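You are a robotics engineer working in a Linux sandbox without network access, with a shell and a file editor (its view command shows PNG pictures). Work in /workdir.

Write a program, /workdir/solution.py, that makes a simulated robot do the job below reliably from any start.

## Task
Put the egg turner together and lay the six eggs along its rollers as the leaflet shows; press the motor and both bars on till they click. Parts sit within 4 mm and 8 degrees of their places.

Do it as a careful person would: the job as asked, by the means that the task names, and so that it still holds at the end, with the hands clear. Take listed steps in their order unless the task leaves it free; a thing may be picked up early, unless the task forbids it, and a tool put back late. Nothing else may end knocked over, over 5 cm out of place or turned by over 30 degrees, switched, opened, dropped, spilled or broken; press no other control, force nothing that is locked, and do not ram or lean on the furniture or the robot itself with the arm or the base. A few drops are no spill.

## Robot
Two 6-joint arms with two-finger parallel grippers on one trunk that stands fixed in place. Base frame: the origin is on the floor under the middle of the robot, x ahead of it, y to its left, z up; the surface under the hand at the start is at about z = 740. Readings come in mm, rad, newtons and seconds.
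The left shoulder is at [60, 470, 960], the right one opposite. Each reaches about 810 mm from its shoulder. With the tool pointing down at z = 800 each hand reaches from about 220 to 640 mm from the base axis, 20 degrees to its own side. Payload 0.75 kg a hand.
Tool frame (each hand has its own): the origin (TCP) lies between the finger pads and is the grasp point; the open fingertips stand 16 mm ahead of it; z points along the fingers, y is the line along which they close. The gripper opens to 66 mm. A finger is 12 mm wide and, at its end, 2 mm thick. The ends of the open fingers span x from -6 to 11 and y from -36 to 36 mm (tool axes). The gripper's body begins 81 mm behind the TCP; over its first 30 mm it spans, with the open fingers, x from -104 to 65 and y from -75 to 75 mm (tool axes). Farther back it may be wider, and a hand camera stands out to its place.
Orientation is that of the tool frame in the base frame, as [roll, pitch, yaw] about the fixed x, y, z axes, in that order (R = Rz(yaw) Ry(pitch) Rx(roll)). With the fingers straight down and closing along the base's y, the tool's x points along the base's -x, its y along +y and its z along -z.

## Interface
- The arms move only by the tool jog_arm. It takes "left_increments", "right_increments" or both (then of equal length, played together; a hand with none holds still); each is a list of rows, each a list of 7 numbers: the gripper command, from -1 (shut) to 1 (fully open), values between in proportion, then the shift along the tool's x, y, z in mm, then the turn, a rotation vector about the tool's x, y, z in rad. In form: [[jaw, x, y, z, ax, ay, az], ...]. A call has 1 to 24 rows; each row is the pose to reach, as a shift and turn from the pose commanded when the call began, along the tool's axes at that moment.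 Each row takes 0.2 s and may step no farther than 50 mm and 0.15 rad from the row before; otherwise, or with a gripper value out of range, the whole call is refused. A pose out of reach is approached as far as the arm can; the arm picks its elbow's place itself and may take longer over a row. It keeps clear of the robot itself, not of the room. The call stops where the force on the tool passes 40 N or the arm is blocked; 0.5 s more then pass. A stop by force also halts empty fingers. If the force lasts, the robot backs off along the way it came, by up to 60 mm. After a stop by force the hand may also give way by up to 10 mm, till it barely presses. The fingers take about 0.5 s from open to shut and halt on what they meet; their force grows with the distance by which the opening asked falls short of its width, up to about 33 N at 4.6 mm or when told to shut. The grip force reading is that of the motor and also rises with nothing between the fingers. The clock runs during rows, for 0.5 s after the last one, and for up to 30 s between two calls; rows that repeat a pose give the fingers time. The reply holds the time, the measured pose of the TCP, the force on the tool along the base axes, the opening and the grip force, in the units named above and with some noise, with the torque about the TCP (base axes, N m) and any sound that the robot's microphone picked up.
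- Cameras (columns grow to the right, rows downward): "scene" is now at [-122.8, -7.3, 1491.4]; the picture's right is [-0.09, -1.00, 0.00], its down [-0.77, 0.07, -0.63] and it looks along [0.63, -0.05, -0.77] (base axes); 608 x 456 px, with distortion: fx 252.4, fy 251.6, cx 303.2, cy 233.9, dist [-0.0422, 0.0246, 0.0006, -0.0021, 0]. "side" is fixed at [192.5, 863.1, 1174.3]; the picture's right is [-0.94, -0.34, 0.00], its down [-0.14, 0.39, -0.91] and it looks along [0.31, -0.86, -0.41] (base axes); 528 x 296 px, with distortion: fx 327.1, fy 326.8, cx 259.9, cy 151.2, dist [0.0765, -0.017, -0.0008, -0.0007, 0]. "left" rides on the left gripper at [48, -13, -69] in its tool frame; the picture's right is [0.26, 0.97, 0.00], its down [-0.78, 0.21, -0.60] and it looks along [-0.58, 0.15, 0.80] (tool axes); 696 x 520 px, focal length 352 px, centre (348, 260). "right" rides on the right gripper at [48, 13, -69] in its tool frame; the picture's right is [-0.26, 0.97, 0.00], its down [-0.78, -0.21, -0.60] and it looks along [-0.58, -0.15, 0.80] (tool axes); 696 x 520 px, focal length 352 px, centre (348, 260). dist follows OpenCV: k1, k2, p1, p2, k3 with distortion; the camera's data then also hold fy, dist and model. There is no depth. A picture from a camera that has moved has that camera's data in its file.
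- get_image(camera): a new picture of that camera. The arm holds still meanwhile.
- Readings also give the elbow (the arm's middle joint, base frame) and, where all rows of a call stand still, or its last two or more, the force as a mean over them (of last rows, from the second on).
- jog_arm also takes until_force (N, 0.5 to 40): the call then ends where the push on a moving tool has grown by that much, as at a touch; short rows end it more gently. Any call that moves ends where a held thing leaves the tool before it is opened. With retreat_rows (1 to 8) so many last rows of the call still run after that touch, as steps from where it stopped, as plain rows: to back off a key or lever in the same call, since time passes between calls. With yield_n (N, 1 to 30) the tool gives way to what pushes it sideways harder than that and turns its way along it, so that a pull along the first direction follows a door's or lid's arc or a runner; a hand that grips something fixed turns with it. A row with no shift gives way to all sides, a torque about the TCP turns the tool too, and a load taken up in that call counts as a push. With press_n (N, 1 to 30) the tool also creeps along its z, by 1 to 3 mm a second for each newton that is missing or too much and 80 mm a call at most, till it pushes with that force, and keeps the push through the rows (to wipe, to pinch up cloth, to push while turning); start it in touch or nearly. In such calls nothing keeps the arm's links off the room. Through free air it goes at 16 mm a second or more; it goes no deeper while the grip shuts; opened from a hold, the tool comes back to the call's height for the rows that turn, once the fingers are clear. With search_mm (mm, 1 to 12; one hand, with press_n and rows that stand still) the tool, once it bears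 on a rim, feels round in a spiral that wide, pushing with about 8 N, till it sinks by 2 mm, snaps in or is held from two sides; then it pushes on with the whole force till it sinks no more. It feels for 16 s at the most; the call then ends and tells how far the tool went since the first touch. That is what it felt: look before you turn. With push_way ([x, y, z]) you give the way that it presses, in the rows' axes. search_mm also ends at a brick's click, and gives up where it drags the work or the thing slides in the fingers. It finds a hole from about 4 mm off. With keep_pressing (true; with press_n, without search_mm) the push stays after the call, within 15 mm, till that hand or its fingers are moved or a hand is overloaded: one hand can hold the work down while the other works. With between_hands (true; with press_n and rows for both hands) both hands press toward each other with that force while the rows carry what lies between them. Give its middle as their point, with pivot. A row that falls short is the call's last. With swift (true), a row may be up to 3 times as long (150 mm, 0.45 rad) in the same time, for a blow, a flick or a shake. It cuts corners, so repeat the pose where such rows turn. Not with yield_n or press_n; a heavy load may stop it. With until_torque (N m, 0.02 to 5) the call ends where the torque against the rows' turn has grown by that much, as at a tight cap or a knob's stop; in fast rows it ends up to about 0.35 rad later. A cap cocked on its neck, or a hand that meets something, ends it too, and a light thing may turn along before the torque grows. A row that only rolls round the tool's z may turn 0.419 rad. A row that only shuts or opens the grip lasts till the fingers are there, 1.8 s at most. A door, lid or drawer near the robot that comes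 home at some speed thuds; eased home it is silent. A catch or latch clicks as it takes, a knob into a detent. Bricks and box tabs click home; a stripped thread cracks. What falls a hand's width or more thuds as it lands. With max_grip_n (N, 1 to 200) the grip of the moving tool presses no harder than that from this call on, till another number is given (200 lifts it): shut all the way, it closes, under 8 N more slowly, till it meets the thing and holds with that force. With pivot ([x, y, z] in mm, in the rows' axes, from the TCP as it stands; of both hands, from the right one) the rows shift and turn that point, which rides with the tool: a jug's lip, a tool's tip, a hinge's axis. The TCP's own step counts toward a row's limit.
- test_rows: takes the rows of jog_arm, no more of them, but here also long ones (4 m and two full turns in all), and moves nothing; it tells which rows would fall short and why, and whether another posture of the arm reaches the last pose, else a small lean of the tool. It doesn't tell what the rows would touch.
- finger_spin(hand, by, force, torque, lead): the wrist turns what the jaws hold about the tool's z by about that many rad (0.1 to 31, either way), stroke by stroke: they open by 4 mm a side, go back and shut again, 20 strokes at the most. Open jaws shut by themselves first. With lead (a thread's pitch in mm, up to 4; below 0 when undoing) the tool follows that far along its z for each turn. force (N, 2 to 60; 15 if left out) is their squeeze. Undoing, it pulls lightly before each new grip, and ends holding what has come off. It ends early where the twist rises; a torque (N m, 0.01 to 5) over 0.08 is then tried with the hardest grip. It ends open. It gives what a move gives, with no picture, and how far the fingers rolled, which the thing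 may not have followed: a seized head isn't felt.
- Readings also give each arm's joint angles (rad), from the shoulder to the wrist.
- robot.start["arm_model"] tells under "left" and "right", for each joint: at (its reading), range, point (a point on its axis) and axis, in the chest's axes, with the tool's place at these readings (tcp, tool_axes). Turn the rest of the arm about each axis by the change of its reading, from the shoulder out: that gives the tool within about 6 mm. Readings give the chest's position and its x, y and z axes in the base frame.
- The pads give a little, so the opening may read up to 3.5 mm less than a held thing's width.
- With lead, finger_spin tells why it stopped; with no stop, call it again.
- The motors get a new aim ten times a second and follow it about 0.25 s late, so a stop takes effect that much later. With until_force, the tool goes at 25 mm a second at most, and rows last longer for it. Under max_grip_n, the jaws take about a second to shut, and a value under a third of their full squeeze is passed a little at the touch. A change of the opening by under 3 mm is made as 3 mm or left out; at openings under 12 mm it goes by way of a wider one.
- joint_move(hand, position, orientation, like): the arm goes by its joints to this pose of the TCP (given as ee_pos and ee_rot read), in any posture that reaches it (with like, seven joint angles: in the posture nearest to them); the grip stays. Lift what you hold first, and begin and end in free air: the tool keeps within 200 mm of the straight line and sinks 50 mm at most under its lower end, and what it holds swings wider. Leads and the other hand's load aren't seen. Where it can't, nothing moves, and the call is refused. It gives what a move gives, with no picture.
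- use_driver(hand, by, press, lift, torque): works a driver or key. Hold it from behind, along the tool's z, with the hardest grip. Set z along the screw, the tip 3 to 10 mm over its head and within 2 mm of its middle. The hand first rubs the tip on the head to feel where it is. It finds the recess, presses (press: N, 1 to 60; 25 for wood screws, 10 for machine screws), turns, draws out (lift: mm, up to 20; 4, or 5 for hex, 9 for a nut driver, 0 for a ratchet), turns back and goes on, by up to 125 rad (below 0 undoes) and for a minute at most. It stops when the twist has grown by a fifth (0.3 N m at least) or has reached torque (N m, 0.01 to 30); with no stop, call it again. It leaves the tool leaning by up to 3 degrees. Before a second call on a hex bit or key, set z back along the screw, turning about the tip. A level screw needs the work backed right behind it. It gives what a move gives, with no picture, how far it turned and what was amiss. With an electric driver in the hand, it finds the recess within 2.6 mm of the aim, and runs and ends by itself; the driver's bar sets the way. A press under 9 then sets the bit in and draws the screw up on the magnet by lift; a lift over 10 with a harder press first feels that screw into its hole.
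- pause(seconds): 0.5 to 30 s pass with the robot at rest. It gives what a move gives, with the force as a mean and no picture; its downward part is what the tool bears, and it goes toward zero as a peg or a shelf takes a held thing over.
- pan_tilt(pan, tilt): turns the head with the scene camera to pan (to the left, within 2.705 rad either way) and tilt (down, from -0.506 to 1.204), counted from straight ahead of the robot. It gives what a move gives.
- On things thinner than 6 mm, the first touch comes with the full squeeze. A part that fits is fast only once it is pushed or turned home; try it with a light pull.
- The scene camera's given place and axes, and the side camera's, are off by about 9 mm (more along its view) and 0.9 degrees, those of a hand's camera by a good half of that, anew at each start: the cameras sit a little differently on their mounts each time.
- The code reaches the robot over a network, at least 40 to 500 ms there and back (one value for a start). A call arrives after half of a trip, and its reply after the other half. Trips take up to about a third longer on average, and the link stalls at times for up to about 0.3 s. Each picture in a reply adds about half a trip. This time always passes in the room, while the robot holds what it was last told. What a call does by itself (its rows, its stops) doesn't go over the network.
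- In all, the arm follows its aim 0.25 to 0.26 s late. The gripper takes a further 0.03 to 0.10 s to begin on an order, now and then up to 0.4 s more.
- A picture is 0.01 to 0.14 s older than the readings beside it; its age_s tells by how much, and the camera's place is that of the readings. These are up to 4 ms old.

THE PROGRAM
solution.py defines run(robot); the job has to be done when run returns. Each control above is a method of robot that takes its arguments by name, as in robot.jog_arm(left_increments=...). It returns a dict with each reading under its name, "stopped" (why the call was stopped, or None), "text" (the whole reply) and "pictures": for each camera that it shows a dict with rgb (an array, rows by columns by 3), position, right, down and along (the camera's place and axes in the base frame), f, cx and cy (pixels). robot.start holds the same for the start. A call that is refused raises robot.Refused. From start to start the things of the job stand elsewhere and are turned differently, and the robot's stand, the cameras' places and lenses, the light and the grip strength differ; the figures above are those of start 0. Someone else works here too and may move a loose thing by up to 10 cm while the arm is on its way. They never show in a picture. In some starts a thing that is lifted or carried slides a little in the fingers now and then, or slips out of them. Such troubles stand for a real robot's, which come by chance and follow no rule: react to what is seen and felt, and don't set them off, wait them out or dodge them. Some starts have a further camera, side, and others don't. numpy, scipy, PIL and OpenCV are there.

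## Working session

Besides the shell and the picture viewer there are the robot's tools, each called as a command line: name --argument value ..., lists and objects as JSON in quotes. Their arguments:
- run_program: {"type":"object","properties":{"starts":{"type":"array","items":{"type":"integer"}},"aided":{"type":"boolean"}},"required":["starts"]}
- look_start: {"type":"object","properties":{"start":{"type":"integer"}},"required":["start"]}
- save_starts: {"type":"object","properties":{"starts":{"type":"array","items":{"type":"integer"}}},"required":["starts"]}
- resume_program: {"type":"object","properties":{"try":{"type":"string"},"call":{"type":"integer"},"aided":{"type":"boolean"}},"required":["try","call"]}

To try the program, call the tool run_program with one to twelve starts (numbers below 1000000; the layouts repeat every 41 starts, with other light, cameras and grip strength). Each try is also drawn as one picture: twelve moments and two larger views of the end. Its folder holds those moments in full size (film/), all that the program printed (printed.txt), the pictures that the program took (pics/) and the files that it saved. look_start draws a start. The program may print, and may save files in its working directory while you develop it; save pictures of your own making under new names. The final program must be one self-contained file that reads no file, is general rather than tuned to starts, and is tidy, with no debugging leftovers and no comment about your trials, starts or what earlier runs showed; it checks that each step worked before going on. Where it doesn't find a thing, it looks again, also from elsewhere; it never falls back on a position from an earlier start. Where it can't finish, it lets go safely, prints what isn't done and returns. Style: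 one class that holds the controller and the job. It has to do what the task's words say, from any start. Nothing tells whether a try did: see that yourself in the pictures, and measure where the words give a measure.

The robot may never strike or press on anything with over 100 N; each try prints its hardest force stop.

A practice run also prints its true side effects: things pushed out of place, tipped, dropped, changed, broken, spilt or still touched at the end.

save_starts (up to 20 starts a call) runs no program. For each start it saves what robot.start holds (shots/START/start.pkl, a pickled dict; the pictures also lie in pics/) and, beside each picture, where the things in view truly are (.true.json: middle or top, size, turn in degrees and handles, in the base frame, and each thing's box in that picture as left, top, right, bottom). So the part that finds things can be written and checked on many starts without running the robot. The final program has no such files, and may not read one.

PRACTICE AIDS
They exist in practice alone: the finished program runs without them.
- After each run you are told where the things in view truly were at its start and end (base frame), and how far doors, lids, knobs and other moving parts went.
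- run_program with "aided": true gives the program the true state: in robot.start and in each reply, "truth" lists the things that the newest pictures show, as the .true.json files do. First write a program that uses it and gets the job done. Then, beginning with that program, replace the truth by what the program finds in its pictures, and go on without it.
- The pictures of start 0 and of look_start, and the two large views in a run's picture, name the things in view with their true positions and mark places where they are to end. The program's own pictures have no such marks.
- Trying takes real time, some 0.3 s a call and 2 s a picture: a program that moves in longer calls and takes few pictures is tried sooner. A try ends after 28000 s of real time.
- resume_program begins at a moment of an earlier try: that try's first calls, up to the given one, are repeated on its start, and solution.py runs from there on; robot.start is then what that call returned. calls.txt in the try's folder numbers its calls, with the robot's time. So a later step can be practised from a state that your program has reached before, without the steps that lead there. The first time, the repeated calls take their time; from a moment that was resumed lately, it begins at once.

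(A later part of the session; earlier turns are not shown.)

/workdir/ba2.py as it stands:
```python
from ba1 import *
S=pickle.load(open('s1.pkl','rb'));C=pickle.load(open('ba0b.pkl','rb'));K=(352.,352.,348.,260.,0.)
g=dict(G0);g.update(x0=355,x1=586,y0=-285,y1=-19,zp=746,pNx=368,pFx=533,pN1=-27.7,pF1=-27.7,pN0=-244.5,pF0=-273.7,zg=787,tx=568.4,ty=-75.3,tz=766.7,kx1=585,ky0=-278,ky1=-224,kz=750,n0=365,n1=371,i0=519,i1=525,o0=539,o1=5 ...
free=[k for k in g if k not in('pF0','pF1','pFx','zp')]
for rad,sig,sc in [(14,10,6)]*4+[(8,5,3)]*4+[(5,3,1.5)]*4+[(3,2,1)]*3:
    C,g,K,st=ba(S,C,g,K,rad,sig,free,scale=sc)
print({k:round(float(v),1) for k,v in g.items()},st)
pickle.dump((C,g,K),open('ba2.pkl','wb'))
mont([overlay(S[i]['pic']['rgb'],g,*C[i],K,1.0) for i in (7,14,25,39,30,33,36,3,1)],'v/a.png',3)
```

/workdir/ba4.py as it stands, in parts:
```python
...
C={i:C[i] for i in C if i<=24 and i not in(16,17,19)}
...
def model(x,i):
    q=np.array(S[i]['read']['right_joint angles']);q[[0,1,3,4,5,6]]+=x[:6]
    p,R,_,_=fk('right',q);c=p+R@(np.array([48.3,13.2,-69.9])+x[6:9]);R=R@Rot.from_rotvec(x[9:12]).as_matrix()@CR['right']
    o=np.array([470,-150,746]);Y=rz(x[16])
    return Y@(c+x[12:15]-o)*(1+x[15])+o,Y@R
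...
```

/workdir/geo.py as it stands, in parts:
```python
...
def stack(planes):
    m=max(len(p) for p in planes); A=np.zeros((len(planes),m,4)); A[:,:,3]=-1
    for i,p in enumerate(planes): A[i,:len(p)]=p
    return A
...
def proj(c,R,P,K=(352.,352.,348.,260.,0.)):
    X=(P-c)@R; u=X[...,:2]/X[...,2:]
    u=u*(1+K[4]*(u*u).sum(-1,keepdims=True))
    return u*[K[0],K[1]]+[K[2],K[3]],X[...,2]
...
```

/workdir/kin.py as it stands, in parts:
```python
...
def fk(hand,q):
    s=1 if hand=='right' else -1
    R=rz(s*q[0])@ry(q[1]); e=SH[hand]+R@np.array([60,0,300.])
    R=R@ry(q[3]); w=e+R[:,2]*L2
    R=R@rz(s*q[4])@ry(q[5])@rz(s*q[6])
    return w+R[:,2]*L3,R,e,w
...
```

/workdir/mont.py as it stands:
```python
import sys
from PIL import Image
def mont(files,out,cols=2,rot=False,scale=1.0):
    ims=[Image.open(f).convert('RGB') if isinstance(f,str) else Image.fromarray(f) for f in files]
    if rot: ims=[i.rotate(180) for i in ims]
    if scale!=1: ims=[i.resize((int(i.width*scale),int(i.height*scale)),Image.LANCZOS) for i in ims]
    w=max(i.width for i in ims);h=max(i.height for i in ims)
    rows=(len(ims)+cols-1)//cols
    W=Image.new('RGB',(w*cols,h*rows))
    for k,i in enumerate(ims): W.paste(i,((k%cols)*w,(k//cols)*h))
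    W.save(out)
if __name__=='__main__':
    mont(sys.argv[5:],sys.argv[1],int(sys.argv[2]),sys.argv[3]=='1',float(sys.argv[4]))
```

View /workdir/v/a.png

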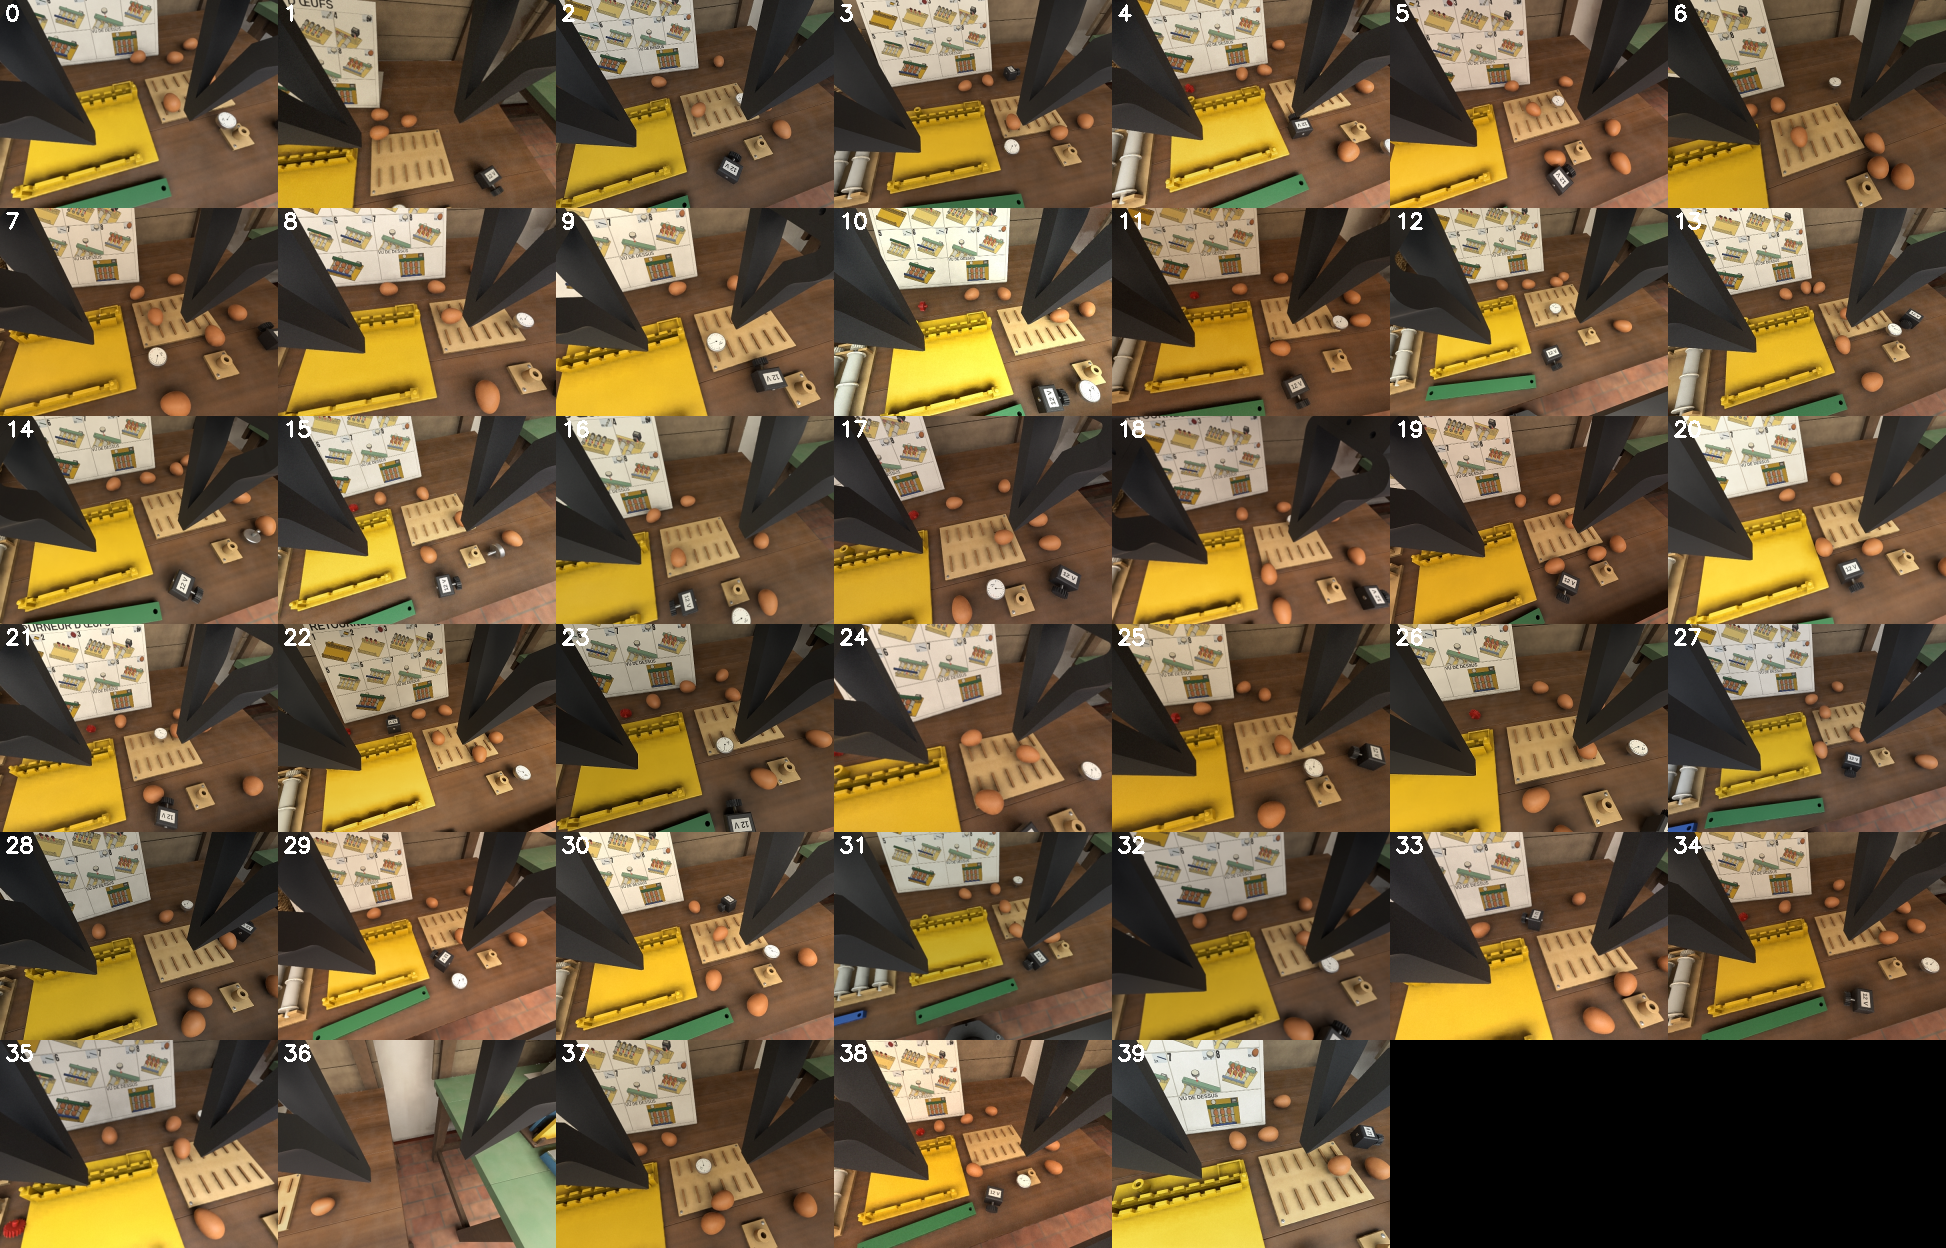

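```bash
cd /workdir && python - <<'E'
import pickle,numpy as np,cv2
from mont import mont
s,l=pickle.load(open('runs/006_start0/survey.pkl','rb'))
G=[x for x in s if x['tag']=='grip']
print([(x['hand'],x['read'][x['hand']+'_grip_width'],x['read'][x['hand']+'_grasp_force']) for x in G])
mont([(255*(G[i]['pic']['rgb']/255.)**.5).astype(np.uint8) for i in (0,3,5,7,10,12)],'v/a.png',3,scale=.95)
E
```

```text
[('right', 66.1, 0.1), ('right', 53.1, 0.1), ('right', 40.0, 0.1), ('right', 26.1, 0.1), ('right', 13.0, 0.1), ('right', 0.0, 25.5), ('right', 66.1, 0.1), ('left', 66.1, 0.1), ('left', 53.1, 0.1), ('left', 40.0, 0.1), ('left', 26.1, 0.1), ('left', 13.0, 0.1), ('left', 0.0, 25.9), ('left', 66.1, 0.1)]
```

View /workdir/v/a.png

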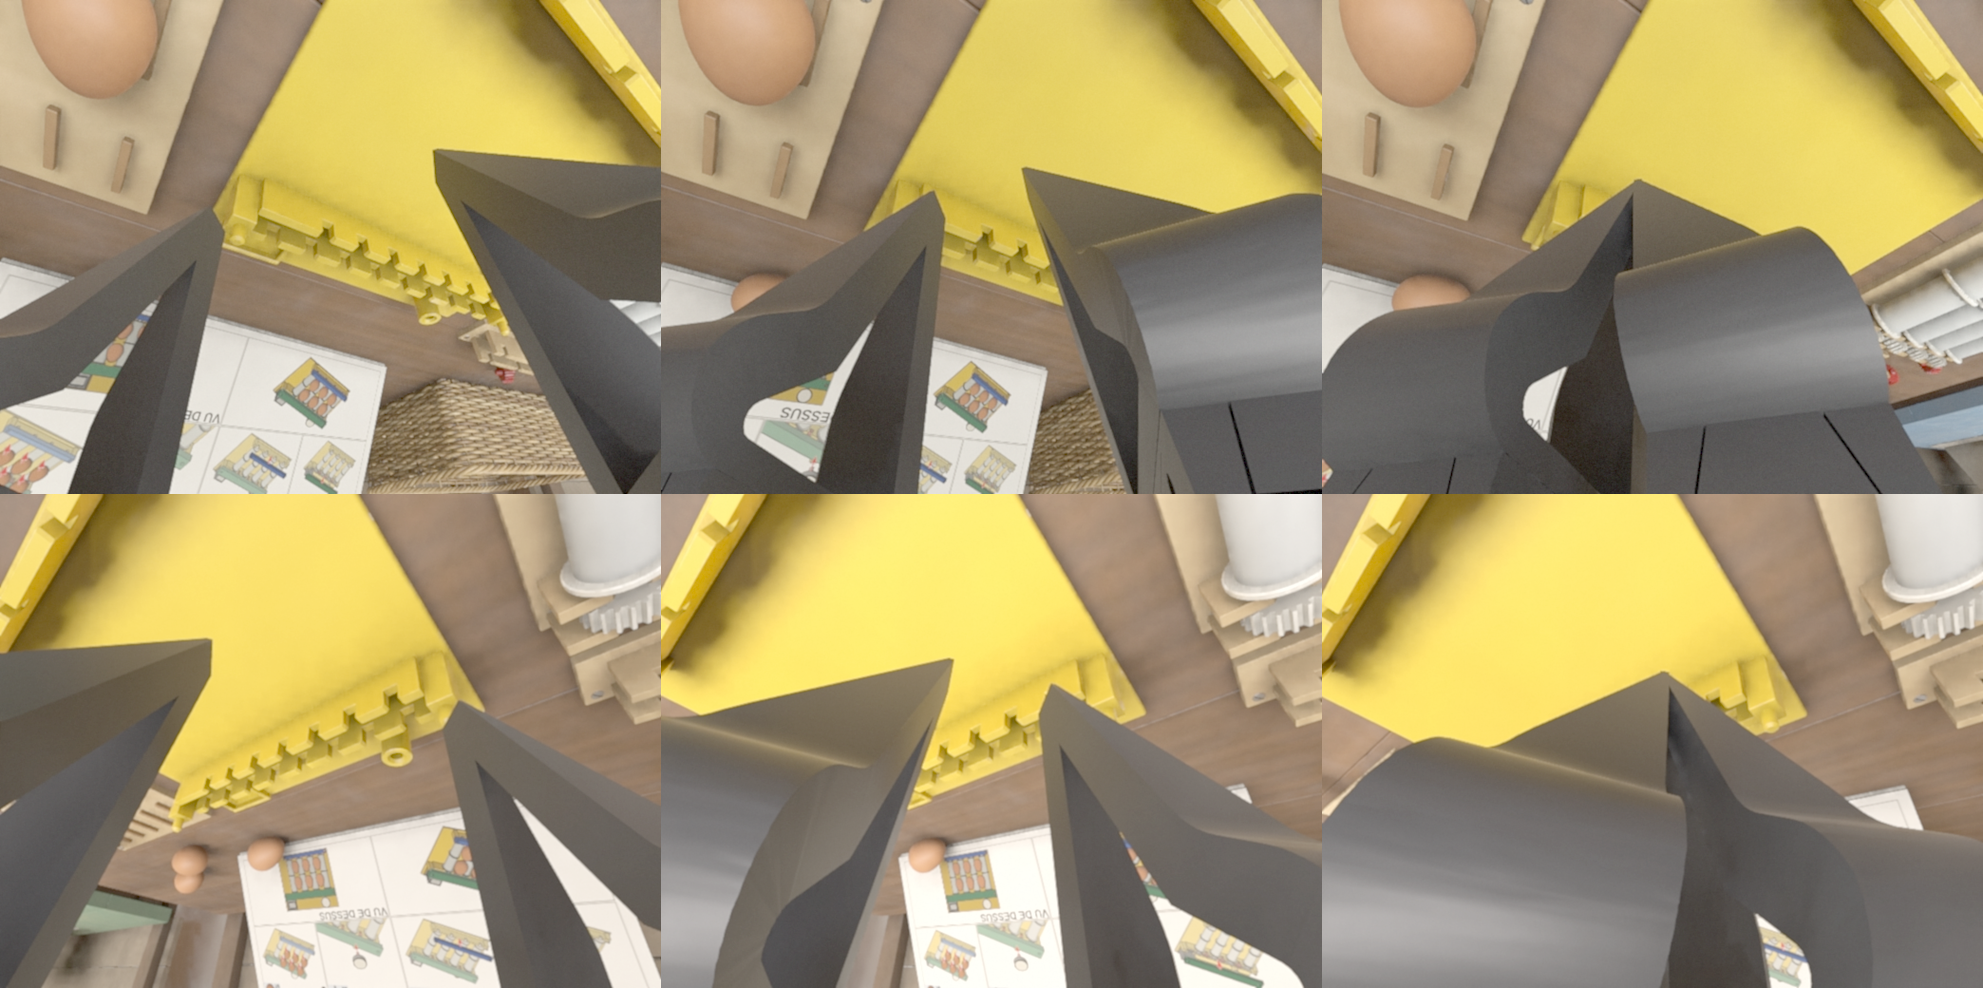

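```bash
cd /workdir && cat > fing0.py <<'E'
import pickle,numpy as np,cv2
from mont import mont
CAM={'left':(np.array([49.5,-12.7,-69.9]),np.array([[.2565,.9666,0],[-.7753,.206,-.597],[-.5772,.153,.8022]]).T),
'right':(np.array([48.3,13.2,-69.9]),np.array([[-.2552,.9669,0],[-.7758,-.2046,-.5969],[-.5771,-.1528,.8022]]).T)}
from geo import proj
s,l=pickle.load(open('runs/006_start0/survey.pkl','rb'))
G=[x for x in s if x['tag']=='grip']
ims=[]
for i,sg in((0,-1),(0,1),(3,-1),(7,-1),(7,1),(10,1)):
    x=G[i];h=x['hand'];w=x['read'][h+'_grip_width']
    X,Z=np.meshgrid(np.arange(-50,50,.2),np.arange(-80,30,.2))
    uv,_=proj(*CAM[h],np.stack([X,X*0+sg*w/2,Z],-1));uv=uv.astype(np.float32)
    im=cv2.remap((255*np.clip(x['pic']['rgb']/120.,0,1)**.6).astype(np.uint8),uv[...,0],uv[...,1],cv2.INTER_CUBIC)
    for a in range(0,550,50):im[a,::4]=(255,0,0)
    for a in range(0,500,50):im[::4,a]=(255,0,0)
    im[400,:]=(0,255,0);im[:,250]=(0,255,0)
    ims.append(im)
mont(ims,'v/a.png',3)
E
python fing0.py
```

```text
(no output)
```

View /workdir/v/a.png

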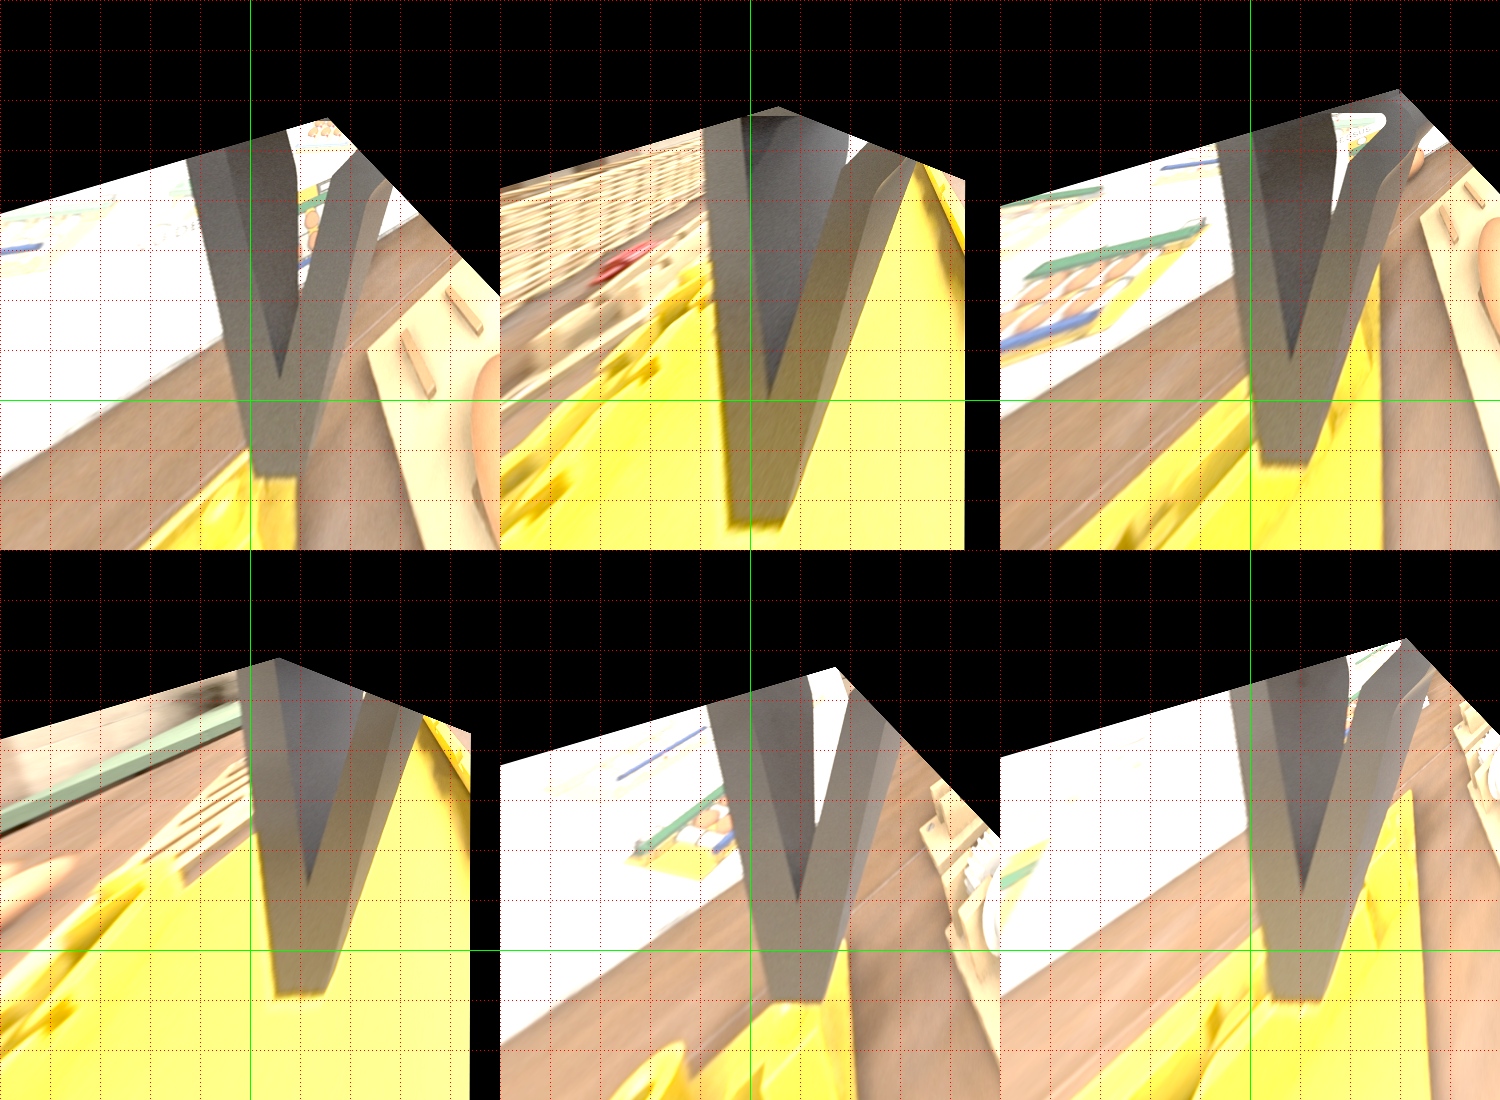

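```bash
mkdir -p /workdir/src /workdir/old && cd /workdir && cat > src/a_math.py <<'E'
from itertools import product
from types import SimpleNamespace as Record

import cv2
import numpy as np
from scipy.optimize import least_squares
from scipy.spatial import ConvexHull
from scipy.spatial.transform import Rotation

X, Y, Z = np.eye(3)
TABLE = 740.0
HANDS = ("left", "right")


# ---------------------------------------------------------------- poses (4 x 4, mm)

def unit(v):
    return v / (np.linalg.norm(v, axis=-1, keepdims=True) + 1e-12)


def pose(place=(0, 0, 0), axes=None):
    out = np.eye(4)
    out[:3, 3] = place
    if axes is not None:
        out[:3, :3] = axes
    return out


def spin(vector):
    return cv2.Rodrigues(np.asarray(vector, float))[0]


def turn_of(axes):
    return Rotation.from_matrix(axes[:3, :3]).as_rotvec()


def screw(step):
    return pose(step[:3], spin(step[3:]))


def inverse(at):
    return pose(-at[:3, :3].T @ at[:3, 3], at[:3, :3].T)


def apply(at, points):
    return points @ at[:3, :3].T + at[:3, 3]


def shifted(at, by):
    return pose(at[:3, 3] + by, at[:3, :3])


def nudged(at, step):
    """Shift a pose and turn it about its own origin, both along the outer axes."""
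    return pose(at[:3, 3] + step[:3], spin(step[3:]) @ at[:3, :3])


def offset(start, end):
    """The step that nudges start onto end."""
    return np.r_[end[:3, 3] - start[:3, 3], turn_of(end[:3, :3] @ start[:3, :3].T)]


def along(axis, up=Z):
    """Axes whose x is axis and whose z is as near to up as that allows."""
    axis = unit(np.asarray(axis, float))
    side = np.cross(up, axis)
    side = unit(side if np.linalg.norm(side) > 1e-6 else np.cross(axis, X if abs(axis[0]) < 0.9 else Y))
    return np.c_[axis, side, np.cross(axis, side)]


# ---------------------------------------------------------------- arm kinematics

JOINTS = ("q0", "q1", "q3", "q4", "q5", "q6")
READ_JOINTS = [0, 1, 3, 4, 5, 6]
LOWEST = np.array([-3.054, -1.815, 0.035, -3.054, -1.83, -3.054])
HIGHEST = np.array([3.054, 1.222, 3.107, 3.054, 2.2, 3.054])
SHOULDER = {"left": np.array([60.0, 470, 960]), "right": np.array([60.0, -470, 960])}
MIRROR = {"left": np.array([-1, 1, 1, -1, 1, -1]), "right": np.ones(6)}
UPPER_ARM, FOREARM, HAND_LENGTH = np.array([60.0, 0, 300]), 300.0, 199.7


def forward(hand, joints):
    q = joints * MIRROR[hand]
    upper = spin(Z * q[0]) @ spin(Y * q[1])
    fore = upper @ spin(Y * q[2])
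    tool = fore @ spin(Z * q[3]) @ spin(Y * q[4]) @ spin(Z * q[5])
    return pose(SHOULDER[hand] + upper @ UPPER_ARM + fore[:, 2] * FOREARM + tool[:, 2] * HAND_LENGTH, tool)


def backward(hand, tools):
    """Elbow-up joint angles for one tool pose or a stack of them; NaN where out of reach."""
    wrist = tools[..., :3, 3] - tools[..., :3, 2] * HAND_LENGTH - SHOULDER[hand]
    span, upper = np.linalg.norm(wrist, axis=-1), np.linalg.norm(UPPER_ARM)
    yaw = np.arctan2(wrist[..., 1], wrist[..., 0])
    dip = np.arccos(wrist[..., 2] / span)
    with np.errstate(invalid="ignore"):
        shoulder = dip - np.arccos((upper ** 2 + span ** 2 - FOREARM ** 2) / (2 * upper * span))
        fore = dip + np.arccos((FOREARM ** 2 + span ** 2 - upper ** 2) / (2 * FOREARM * span))
    shoulder = shoulder - np.arctan2(UPPER_ARM[0], UPPER_ARM[2])
    cy, sy, cf, sf = np.cos(yaw), np.sin(yaw), np.cos(fore), np.sin(fore)
    rows = [np.stack(r, -1) for r in ((cy * cf, sy * cf, -sf), (-sy, cy, 0 * cy), (cy * sf, sy * sf, cf))]
    m = np.stack(rows, -2) @ tools[..., :3, :3]
    wrist_joints = (np.arctan2(m[..., 1, 2], m[..., 0, 2]), np.arccos(np.clip(m[..., 2, 2], -1, 1)),
                    np.arctan2(m[..., 2, 1], -m[..., 2, 0]))
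    return np.stack([yaw, shoulder, fore - shoulder, *wrist_joints], -1) * MIRROR[hand]
E
cat > src/b_shape.py <<'E'


# ---------------------------------------------------------------- shapes made of convex pieces

MOST_FACES = 16


def convex(corners, step=2.5):
    """A convex piece: its face planes, and points along its edges with the two faces that meet there."""
    corners = np.asarray(corners, float)
    hull = ConvexHull(corners)
    edges = []
    for a, (face, others) in enumerate(zip(hull.simplices, hull.neighbors)):
        for k, b in enumerate(others):
            normals = hull.equations[[a, b], :3]
            if a < b and normals[0] @ normals[1] < 0.97:
                start, end = corners[np.sort(np.delete(face, k))]
                count = max(1, int(np.linalg.norm(end - start) / step + 0.37))
                edges += [(start + (end - start) * (i + 0.5) / count, unit(end - start), *normals) for i in range(count)]
    return Record(corners=[corners], planes=[np.unique(hull.equations.round(5), axis=0)],
                  edges=np.array(edges), rims=np.zeros((0, 2, 3)), walls=np.zeros((0, 9)))


def box(xs, ys, zs):
    return convex(list(product(xs, ys, zs)))


def circle(at, place, radius, step=2.0):
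    angles = np.linspace(0, 2 * np.pi, max(12, int(2 * np.pi * radius / step + 0.37)), endpoint=False)
    out = np.c_[0 * angles, np.cos(angles), np.sin(angles)]
    return np.stack([apply(at, out * radius + X * place), np.cross(X, out) @ at[:3, :3].T], 1)


def lathe(profile, at=np.eye(4), rims=(), smooth=False, step=2.0):
    """A body of revolution about the x axis of at. Profile and extra rims are (x, radius) pairs."""
    profile = np.array(profile, float)
    around = np.linspace(0, 2 * np.pi, MOST_FACES - 2, endpoint=False)
    out = np.c_[0 * around, np.cos(around), np.sin(around)]
    piece = Record(corners=[], planes=[], edges=np.zeros((0, 4, 3)), walls=[])
    for (x0, r0), (x1, r1) in zip(profile, profile[1:]):
        if x1 > x0:
            piece.corners.append(apply(at, np.r_[out * r0 + X * x0, out * r1 + X * x1]))
            piece.planes.append(np.unique(ConvexHull(piece.corners[-1]).equations.round(4), axis=0))
            count = max(1, int(np.hypot(x1 - x0, r1 - r0) / step + 0.37))
            for share in (np.arange(count) + 0.5) / count:
                middle = apply(at, X * (x0 + (x1 - x0) * share))
                piece.walls.append([*middle, *at[:3, 0], r0 + (r1 - r0) * share, (r1 - r0) / (x1 - x0), 0])
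    rings = [circle(at, *rim) for rim in [*rims, *([] if smooth else profile)]]
    piece.rims, piece.walls = np.concatenate([np.zeros((0, 2, 3)), *rings]), np.array(piece.walls)
    return piece


def upright(x, y, z=0):
    return pose((x, y, z), along(Z, -X))


def solids_of(corners, planes):
    faces = np.tile([0.0, 0, 0, -1e3], (len(planes), max(map(len, planes)), 1))
    for slot, own in zip(faces, planes):
        slot[:len(own)] = own
    middles = np.array([(c.min(0) + c.max(0)) / 2 for c in corners])
    radii = np.array([np.linalg.norm(c - m, axis=1).max() for c, m in zip(corners, middles)])
    return Record(faces=faces, middles=middles, radii=radii)


def shape(*pieces, marks=()):
    """Join pieces; edges that a neighbouring piece continues flush are no edges of the whole."""
    corners = [c for piece in pieces for c in piece.corners]
    solids = solids_of(corners, [p for piece in pieces for p in piece.planes])
    edges = np.concatenate([piece.edges for piece in pieces])
    if len(edges):
        at, first, second = edges[:, 0], edges[:, 2], edges[:, 3]
        one, other, both = (distance(solids, at + 0.3 * unit(way)) < 0
                            for way in (first - second, second - first, first + second))
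        edges = edges[((one == other) & ~both) | ((one != other) & both)]
    lines = np.concatenate([edges[:, :2], *[piece.rims for piece in pieces], *marks])
    return Record(solids=solids, lines=lines, walls=np.concatenate([piece.walls for piece in pieces]),
                  corners=np.concatenate(corners), hulls=corners)


def distance(solids, points, beyond=30.0):
    """How far each point lies outside the solids (never overestimated, capped at beyond)."""
    gaps = np.linalg.norm(points[:, None] - solids.middles, axis=2) - solids.radii
    point, solid = np.nonzero(gaps < beyond)
    faces = solids.faces[solid]
    out = np.full(len(points), beyond)
    depth = (np.einsum("nmk,nk->nm", faces[..., :3], points[point]) + faces[..., 3]).max(1)
    np.minimum.at(out, point, np.maximum(depth, gaps[point, solid]))
    return out


def hidden(solids, eye, points, skin=0.25):
    """Which points have a solid between them and the eye."""
    rays, to_middle = unit(points - eye), solids.middles - eye
    aside = (to_middle ** 2).sum(1) - (rays @ to_middle.T) ** 2
    point, solid = np.nonzero(aside < solids.radii ** 2)
    faces = solids.faces[solid]
    at_eye = (solids.faces[..., :3] @ eye + solids.faces[..., 3])[solid] + skin
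    at_point = np.einsum("nmk,nk->nm", faces[..., :3], points[point]) + faces[..., 3] + skin
    cross = at_point / (at_point - at_eye + 1e-9)
    enter = np.where(at_point > 0, np.where(at_eye > 0, 2, cross), 0).max(1)
    leave = np.where((at_point <= 0) & (at_eye > 0), cross, 1).min(1)
    out = np.zeros(len(points), bool)
    out[point[enter < leave]] = True
    return out


def outline(model, eye):
    """Points and directions of all the lines that a shape shows to an eye, hidden ones included."""
    middle, axis, radius, slope = model.walls[:, :3], model.walls[:, 3:6], model.walls[:, 6:7], model.walls[:, 7:8]
    ahead = ((eye - middle) * axis).sum(1, keepdims=True)
    toward = eye - middle - ahead * axis
    cos = (radius + slope * ahead) / (np.linalg.norm(toward, axis=1, keepdims=True) + 1e-9)
    grazed = np.abs(cos[:, 0]) < 1
    toward, sin = unit(toward), np.sqrt(1 - np.minimum(cos ** 2, 1))
    lines = [model.lines]
    for side in (-1, 1):
        out = cos * toward + side * sin * np.cross(axis, toward)
        points = middle + radius * out
        lines.append(np.stack([points, unit(np.cross(out - slope * axis, points - eye))], 1)[grazed])
    lines = np.concatenate(lines)
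    return lines[:, 0], lines[:, 1]
E
cat > src/c_vision.py <<'E'


# ---------------------------------------------------------------- fitting shapes to pictures

FOCAL, CENTRE, SIZE = 352.0, np.array([348.0, 260.0]), (696, 520)


def pixels(points):
    return points[..., :2] / np.maximum(points[..., 2:], 1.0) * FOCAL + CENTRE


def sample(image, spots):
    spots = np.ascontiguousarray(spots, np.float32)
    flat = spots if spots.ndim == 3 else spots[:, None]
    values = cv2.remap(image, flat, None, cv2.INTER_LINEAR, borderMode=cv2.BORDER_REPLICATE)
    return values if spots.ndim == 3 else values[:, 0]


def slopes(image, blur=0.8):
    image = cv2.GaussianBlur(image, (0, 0), blur)
    return cv2.Sobel(image, cv2.CV_32F, 1, 0, scale=1 / 8), cv2.Sobel(image, cv2.CV_32F, 0, 1, scale=1 / 8)


def make_view(rgb, camera, blocked=None):
    tone = np.sqrt(rgb.astype(np.float32) + 10) * 16
    blocked = np.zeros(rgb.shape[:2], np.uint8) if blocked is None else blocked.copy()
    blocked[:2], blocked[-2:], blocked[:, :2], blocked[:, -2:] = 1, 1, 1, 1
    return Record(rgb=rgb, camera=camera, slopes=slopes(tone), blocked=blocked, tints={})


def silhouette(model, seen, grow=0):
    """The mask of a shape whose pose in the camera's axes is seen."""
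    mask = np.zeros(SIZE[::-1], np.uint8)
    for hull in model.hulls:
        points = apply(seen, hull)
        front, back = points[points[:, 2] > 2], points[points[:, 2] <= 2]
        if len(front):
            share = (front[:, None, 2:] - 2) / (front[:, None, 2:] - back[:, 2:])
            cut = (front[:, None] + share * (back - front[:, None])).reshape(-1, 3)
            polygon = cv2.convexHull(pixels(np.r_[front, cut]).astype(np.float32))
            cv2.fillConvexPoly(mask, np.round(polygon * 8).astype(np.int32), 1, shift=3)
    return cv2.dilate(mask, np.ones((2 * grow + 1,) * 2, np.uint8)) if grow else mask


def contour(model, at, view, others=(), most=900):
    """The visible line points of a shape: in its own axes, in pixels, and their normals in the picture."""
    seen = inverse(view.camera) @ at
    eye = inverse(seen)[:3, 3]
    points, ways = outline(model, eye)
    ahead = apply(seen, points)
    spots = pixels(ahead)
    ways = pixels(ahead + 0.1 * ways @ seen[:3, :3].T) - spots
    column, row = np.clip(spots.round().astype(int), 0, np.array(SIZE) - 1).T
    index = np.nonzero((ahead[:, 2] > 10) & (view.blocked[row, column] == 0)
                       & (np.linalg.norm(ways, axis=1) * ahead[:, 2] > 0.02 * FOCAL))[0]
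    index = index[::len(index) // (2 * most) + 1]
    index = index[~hidden(model.solids, eye, points[index])]
    for other, other_at in others:
        index = index[~hidden(other.solids, apply(inverse(other_at), view.camera[:3, 3]),
                              apply(inverse(other_at) @ at, points[index]), skin=-0.5)]
    return Record(index=index, points=points[index], spots=spots[index], depth=ahead[index, 2],
                  normals=unit(ways[index])[:, ::-1] * [1, -1], eye=eye, seen=seen)


def outward(model, line):
    """+1 or -1 where a line point lies on the silhouette and its normal points out or in, else 0."""
    aside = 0.9 * line.normals @ line.seen[:2, :3]
    hits = [hidden(model.solids, line.eye, line.eye + 4 * (line.points + side * aside - line.eye), 0) for side in (-1, 1)]
    return hits[0].astype(int) - hits[1]


def edge_profiles(view, line, reach, tint=None, signs=None):
    """Edge strength along each normal, and where its peaks lie."""
    steps = np.arange(-reach - 1, reach + 2)
    path = line.spots[:, None] + line.normals[:, None] * steps[:, None]
    beside = line.normals[:, None, ::-1] * [1, -1]
    across = 0
    for shift in (-1.5, 0, 1.5):
        dx, dy = (sample(s, path + shift * beside).reshape(*path.shape[:2], -1) for s in tint or view.slopes)
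        across = across + (dx * line.normals[:, None, :1] + dy * line.normals[:, None, 1:]) / 3
    strength = np.maximum(-signs[:, None] * across[..., 0], 0) if tint else np.linalg.norm(across, axis=2)
    before, middle, after = strength[:, :-2], strength[:, 1:-1], strength[:, 2:]
    peak = (middle >= before) & (middle > after) & (middle > 1.2) & (sample(view.blocked, path[:, 1:-1]) == 0)
    where = steps[1:-1] + 0.5 * (before - after) / np.minimum(before - 2 * middle + after, -1e-6)
    return np.where(peak, where, 0), np.where(peak, np.minimum(middle / 8, 1), 0)


def matches(where, strength, expected, spread):
    """Softly assign each line point to the edges near its expected offset."""
    odds = strength * np.exp(-0.5 * ((where - expected[:, None]) / spread) ** 2)
    total = odds.sum(1)
    return (odds * where).sum(1) / (total + 1e-9), total / (total + 0.25)


def fit(model, at, view, loose, reaches=(12, 5, 3), others=(), tint=None, axes=np.eye(3), prior=None):
    """Move a shape onto its edges in a picture. Loose says how far (mm, rad) it may be from prior along axes.

    With tint (the slopes of a map of the shape's colour) only the silhouette counts. The result holds the pose, the
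    share of the visible lines that found an edge, their number, and the information that they give about the pose.
    """
    prior = at if prior is None else prior
    turn = np.kron(np.eye(2), axes)
    stiffness = turn @ np.diag(1 / np.square(loose)) @ turn.T
    result = Record(at=at, score=0.0, count=0, information=np.zeros((6, 6)))
    for reach in reaches:
        line = contour(model, at, view, others)
        signs = outward(model, line) if tint and len(line.index) else np.ones(len(line.index))
        keep = signs != 0
        if keep.sum() < 8:
            return result
        line = Record(points=line.points[keep], spots=line.spots[keep], normals=line.normals[keep])
        where, strength = edge_profiles(view, line, reach, tint, signs[keep])
        for spread in np.geomspace(reach / 1.6, max(reach / 4, 0.8), 6):
            world = apply(at, line.points)
            ahead = apply(inverse(view.camera), world)
            now = ((pixels(ahead) - line.spots) * line.normals).sum(1)
            target, weight = matches(where, strength, now, spread)
            push = np.c_[line.normals, -(line.normals * ahead[:, :2]).sum(1) / ahead[:, 2]] * FOCAL / ahead[:, 2:]
            push = push @ view.camera[:3, :3].T
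            rates = np.c_[push, np.cross(world - at[:3, 3], push)]
            information = rates.T @ (rates * weight[:, None]) / (4 + spread ** 2)
            pull = rates.T @ (weight * (target - now)) / (4 + spread ** 2)
            at = nudged(at, np.linalg.solve(information + stiffness, 1.3 * pull + stiffness @ offset(at, prior)))
        found = (strength * (np.abs(where - now[:, None]) < 1.3)).max(1)
        result = Record(at=at, score=np.minimum(found / 0.3, 1).mean(), count=len(found), information=information)
    return result
E
cat > build.py <<'E'
import glob,sys
def text(): return ''.join(open(f).read() for f in sorted(glob.glob('/workdir/src/*.py')))
open('/workdir/lib.py','w').write(text())
if len(sys.argv)>1:
    t=text()
    if sys.argv[1]=='dev': t+='\n\n'+open('/workdir/devhook.py').read()
    open('/workdir/solution.py','w').write(t)
E
mv ba0.py ba2.py ba3.py ba4.py ba0.pkl ba0b.pkl ba2.pkl old/ 
cat > dv.py <<'E'
import pickle,numpy as np,cv2,time
from lib import *
from mont import mont
np.set_printoptions(precision=2,suppress=True,linewidth=170)
def draw(view,items,s=1.0,gamma=.7,crop=None,others=()):
    im=cv2.resize((255*(view.rgb/255.)**gamma).astype(np.uint8),None,fx=s,fy=s,interpolation=cv2.INTER_CUBIC)
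    allu=[]
    for m,at in items:
        l=contour(m,at,view,others,most=100000);u=(l.spots+.5)*s-.5;t=l.normals[:,::-1]*[1,-1];allu.append(u)
        for a,b in zip(u,t): cv2.line(im,tuple(np.round((a-b*1.2)*16).astype(int).tolist()),tuple(np.round((a+b*1.2)*16).astype(int).tolist()),(0,60,255) if im[int(a[1]),int(a[0])].sum()>250 else (0,255,255),1,cv2.LINE_AA,4)
    if crop:
        u=np.concatenate(allu); c=((u.min(0)+u.max(0))/2).astype(int) if len(u) else np.array([348*s,260*s],int)
        x=int(np.clip(c[0]-crop//2,0,im.shape[1]-crop));y=int(np.clip(c[1]-crop//2,0,im.shape[0]-crop));im=im[y:y+crop,x:x+crop]
    return np.ascontiguousarray(im)
def label(im,t): cv2.putText(im,str(t),(4,18),0,.55,(0,0,0),3);cv2.putText(im,str(t),(4,18),0,.55,(255,255,255),1);return im
def ba(make,g,free,obs,reach,its=3,prior=1.,loose=(30,30,30,.3,.3,.3),verbose=True):
    """obs: list of dict(view, at, key, pre=fn(g) optional, make optional). Observations with the same key share a pose correction (in camera axes)."""
    keys=sorted({o['key'] for o in obs});n=len(free)+6*len(keys);M=[]
    cache={}
    def mod(o,k):
        kk=(o.get('arg'),k)
        if kk not in cache:
            gg=g if k is None else {**g,k:g[k]+1e-2}
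            cache[kk]=make(gg,o['arg']) if 'arg' in o else make(gg)
        return cache[kk]
    for o in obs:
        v=o['view'];m=mod(o,None);l=contour(m,o['at'],v,o.get('others',()),most=2000)
        if len(l.index)<8: continue
        w,s=edge_profiles(v,l,reach);ah=apply(l.seen,l.points);J=[]
        P0=outline(m,l.eye)[0]
        for k in free:
            P=outline(mod(o,k),l.eye)[0]
            if len(P)!=len(P0): J.append(np.zeros(len(ah)));continue
            d=P[l.index]-l.points; d[np.linalg.norm(d,axis=1)>1.5]=0
            J.append(((pixels(apply(l.seen,l.points+d))-l.spots)*l.normals).sum(1)/1e-2)
        push=np.c_[l.normals,-(l.normals*ah[:,:2]).sum(1)/ah[:,2]]*FOCAL/ah[:,2:]
        J=np.c_[np.array(J).T.reshape(len(ah),-1),push,np.cross(ah-[0,0,100],push)]
        M.append((np.r_[np.arange(len(free)),len(free)+6*keys.index(o['key'])+np.arange(6)].astype(int),J,w,s,o))
    x=np.zeros(n);K=np.diag(np.r_[np.full(len(free),prior),np.tile(1/np.square(loose),len(keys))])
    for sp in np.geomspace(reach/1.6,max(reach/4,.8),8):
        H=K.copy();b=-K@x;sc=[]
        for ix,J,w,s,o in M:
            now=J@x[ix];t,wt=matches(w,s,now,sp);H[np.ix_(ix,ix)]+=J.T@(J*wt[:,None]);b[ix]+=J.T@(wt*(t-now))
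            o['score']=np.minimum((s*(np.abs(w-now[:,None])<1.3)).max(1)/.3,1).mean();sc.append(o['score'])
        x+=np.linalg.solve(H,b)
    for o in obs:
        d=x[len(free)+6*keys.index(o['key']):][:6];C=o['view'].camera@pose((0,0,100));o['at']=C@screw(d)@inverse(C)@o['at']
    g={**g,**{k:g[k]+x[i] for i,k in enumerate(free)}}
    if verbose:print(reach,round(np.mean(sc),3),{k:round(float(g[k]),2) for k in free})
    return g
MOUNT={'left':pose((49.5,-12.7,-69.9),Rotation.from_matrix(np.array([[.2565,.9666,0],[-.7753,.206,-.597],[-.5772,.153,.8022]]).T).as_matrix()),
'right':pose((48.3,13.2,-69.9),Rotation.from_matrix(np.array([[-.2552,.9669,0],[-.7758,-.2046,-.5969],[-.5771,-.1528,.8022]]).T).as_matrix())}
E
python build.py && python - <<'E'
from dv import *
import kin
q=np.array([.5,.3,1.2,.3,1.1,-.7])
for h in HANDS:
    print(np.abs(forward(h,q)[:3,3]-kin.fk(h,np.insert(q,2,0))[0]).max(),backward(h,forward(h,q)))
for i in range(5):
    d=pickle.load(open(f'shots/{i}/start.pkl','rb'))
    for h in HANDS:
        c=d['pictures'][h];T=pose(d[h+'_ee_pos'],Rotation.from_euler('xyz',d[h+'_ee_rot']).as_matrix());C=pose(c['position'],np.c_[c['right'],c['down'],c['along']])
        print(h,offset(MOUNT[h],inverse(T)@C)*[1,1,1,57,57,57], offset(T,forward(h,np.array(d[h+'_joint angles'])[READ_JOINTS]))*[1,1,1,57,57,57])
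E
```

```text
0.0 [ 0.5  0.3  1.2  0.3  1.1 -0.7]
0.0 [ 0.5  0.3  1.2  0.3  1.1 -0.7]
left [-0.15 -0.12  0.05 -0.03 -0.01  0.01] [ 0.33 -0.64  0.33 -0.   -0.01 -0.02]
right [-0.13  0.14 -0.01  0.02  0.02  0.07] [-0.01  0.55 -0.65 -0.06  0.09  0.02]
left [ 0.01  0.36  0.21 -0.06 -0.03 -0.01] [ 0.34 -0.07 -0.31 -0.03 -0.   -0.06]
right [ 0.18 -0.14 -0.04 -0.04  0.   -0.03] [ 0.08  0.19  0.02 -0.07  0.12  0.08]
left [0.11 0.06 0.01 0.06 0.03 0.02] [-0.03 -0.48 -0.51 -0.03  0.09 -0.01]
right [ 0.1   0.12 -0.05  0.08  0.02 -0.05] [-0.17  0.77  0.16 -0.01  0.06  0.14]
left [ 0.33 -0.13 -0.39  0.07 -0.01 -0.02] [ 0.03 -0.57  0.31 -0.09  0.02 -0.02]
right [-0.16 -0.01 -0.    0.05  0.01  0.03] [ 0.29  0.7  -0.24 -0.02  0.07  0.07]
left [-0.08 -0.03 -0.27  0.1  -0.01  0.06] [ 0.06 -0.74 -0.19 -0.01  0.02 -0.07]
right [-0.01 -0.02  0.32  0.11 -0.03 -0.02] [ 0.33  0.08 -0.35 -0.06  0.04  0.08]
```

```bash
cd /workdir && cat > fing1.py <<'E'
from dv import *
def seg(a,b,n=16):
    a,b=np.array(a,float),np.array(b,float);return np.array([(a+(b-a)*(i+.5)/n,unit(b-a)) for i in range(n)])
def make(g,w):
    g=Record(**g);P=[];M=[]
    for s in(-1,1):
        y=w/2
        c=[(g.x0,s*y,16),(g.x1,s*y,16),(g.x0,s*(y+g.t0),16),(g.x1,s*(y+g.t0),16),(g.x2,s*y,-40),(g.x3,s*y,-40),(g.x2,s*(y+g.t1),-40),(g.x3,s*(y+g.t1),-40)]
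        P.append(convex(c,1.5));M+=[seg((g.xa,s*y,g.za),(g.xb,s*y,-40),24),seg((g.xa,s*y,g.za),(g.xc,s*y,-40),24)]
    return shape(*P,marks=M)
g=dict(x0=0,x1=10,x2=-11,x3=25,t0=2,t1=15,xa=5,za=-5,xb=-2,xc=15)
obs=[]
for st in(0,4):
    s,l=pickle.load(open(f'runs/006_start{st}/survey.pkl','rb'))
    for x in s:
        if x['tag']=='grip' and x['read'][x['hand']+'_grip_width']>20:
            obs.append(dict(view=make_view(x['pic']['rgb'],MOUNT[x['hand']]),at=np.eye(4),key=f"s{st}{x['hand']}",arg=x['read'][x['hand']+'_grip_width']))
def dark(v):
    im=v.rgb.astype(np.float32);t=np.exp(-(im.max(2)/70)**2)*150
    return slopes(t,1.5)
for o in obs:
    if o['arg']>60 and not any(p is not o and p.get('done') and p['key']==o['key'] for p in obs):
        r=fit(make(g,o['arg']),o['at'],o['view'],(3,3,3,.015,.015,.015),(40,20,10),tint=dark(o['view']));o['done']=1
        for p in obs:
            if p['key']==o['key']:p['at']=r.at
for reach in(20,14,10,8,5,5,3): g=ba(make,g,list(g),obs,reach,loose=(3,3,3,.01,.01,.01))
for k in sorted({o['key'] for o in obs}):
    o=[o for o in obs if o['key']==k][0];print(k,offset(o['view'].camera,inverse(o['at'])@o['view'].camera)*[1,1,1,57,57,57])
mont([draw(o['view'],[(make(g,o['arg']),o['at'])],gamma=.45) for o in (obs[0],obs[3],obs[5],obs[13])],'v/a.png',2)
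pickle.dump((g,[(o['key'],o['at']) for o in obs]),open('fing1.pkl','wb'))
E
time python fing1.py
```

```text
20 0.36 {'x0': -0.89, 'x1': 10.2, 'x2': -11.32, 'x3': 24.29, 't0': 1.63, 't1': 16.2, 'xa': 5.73, 'za': -5.98, 'xb': -1.98, 'xc': 16.04}
14 0.403 {'x0': -0.98, 'x1': 9.84, 'x2': -10.96, 'x3': 24.14, 't0': 1.71, 't1': 17.15, 'xa': 5.64, 'za': -5.01, 'xb': -1.63, 'xc': 15.96}
10 0.442 {'x0': -1.33, 'x1': 9.47, 'x2': -10.36, 'x3': 24.21, 't0': 1.55, 't1': 18.12, 'xa': 5.45, 'za': -4.37, 'xb': -1.4, 'xc': 16.0}
8 0.462 {'x0': -1.54, 'x1': 9.23, 'x2': -10.07, 'x3': 24.29, 't0': 1.36, 't1': 18.78, 'xa': 5.32, 'za': -4.19, 'xb': -1.25, 'xc': 16.1}
5 0.493 {'x0': -1.58, 'x1': 9.16, 'x2': -9.91, 'x3': 24.31, 't0': 1.44, 't1': 19.14, 'xa': 5.17, 'za': -3.63, 'xb': -1.2, 'xc': 16.12}
5 0.497 {'x0': -1.69, 'x1': 9.04, 'x2': -9.77, 'x3': 24.38, 't0': 1.33, 't1': 19.45, 'xa': 5.16, 'za': -3.82, 'xb': -1.2, 'xc': 16.21}
3 0.51 {'x0': -1.87, 'x1': 8.83, 'x2': -9.64, 'x3': 24.55, 't0': 1.63, 't1': 19.41, 'xa': 4.98, 'za': -3.44, 'xb': -1.06, 'xc': 16.36}
s0left [-2.16  3.71  8.03  1.63 -2.46  1.1 ]
s0right [ 2.3  -2.46  0.26 -1.91 -1.98 -0.79]
s4left [ 5.95  4.54 -4.54  0.73 -1.61 -0.01]
s4right [ 4.73 -3.9   2.38 -1.31 -1.67 -0.85]
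real	0m6.461s
user	0m6.130s
sys	0m0.483s
```

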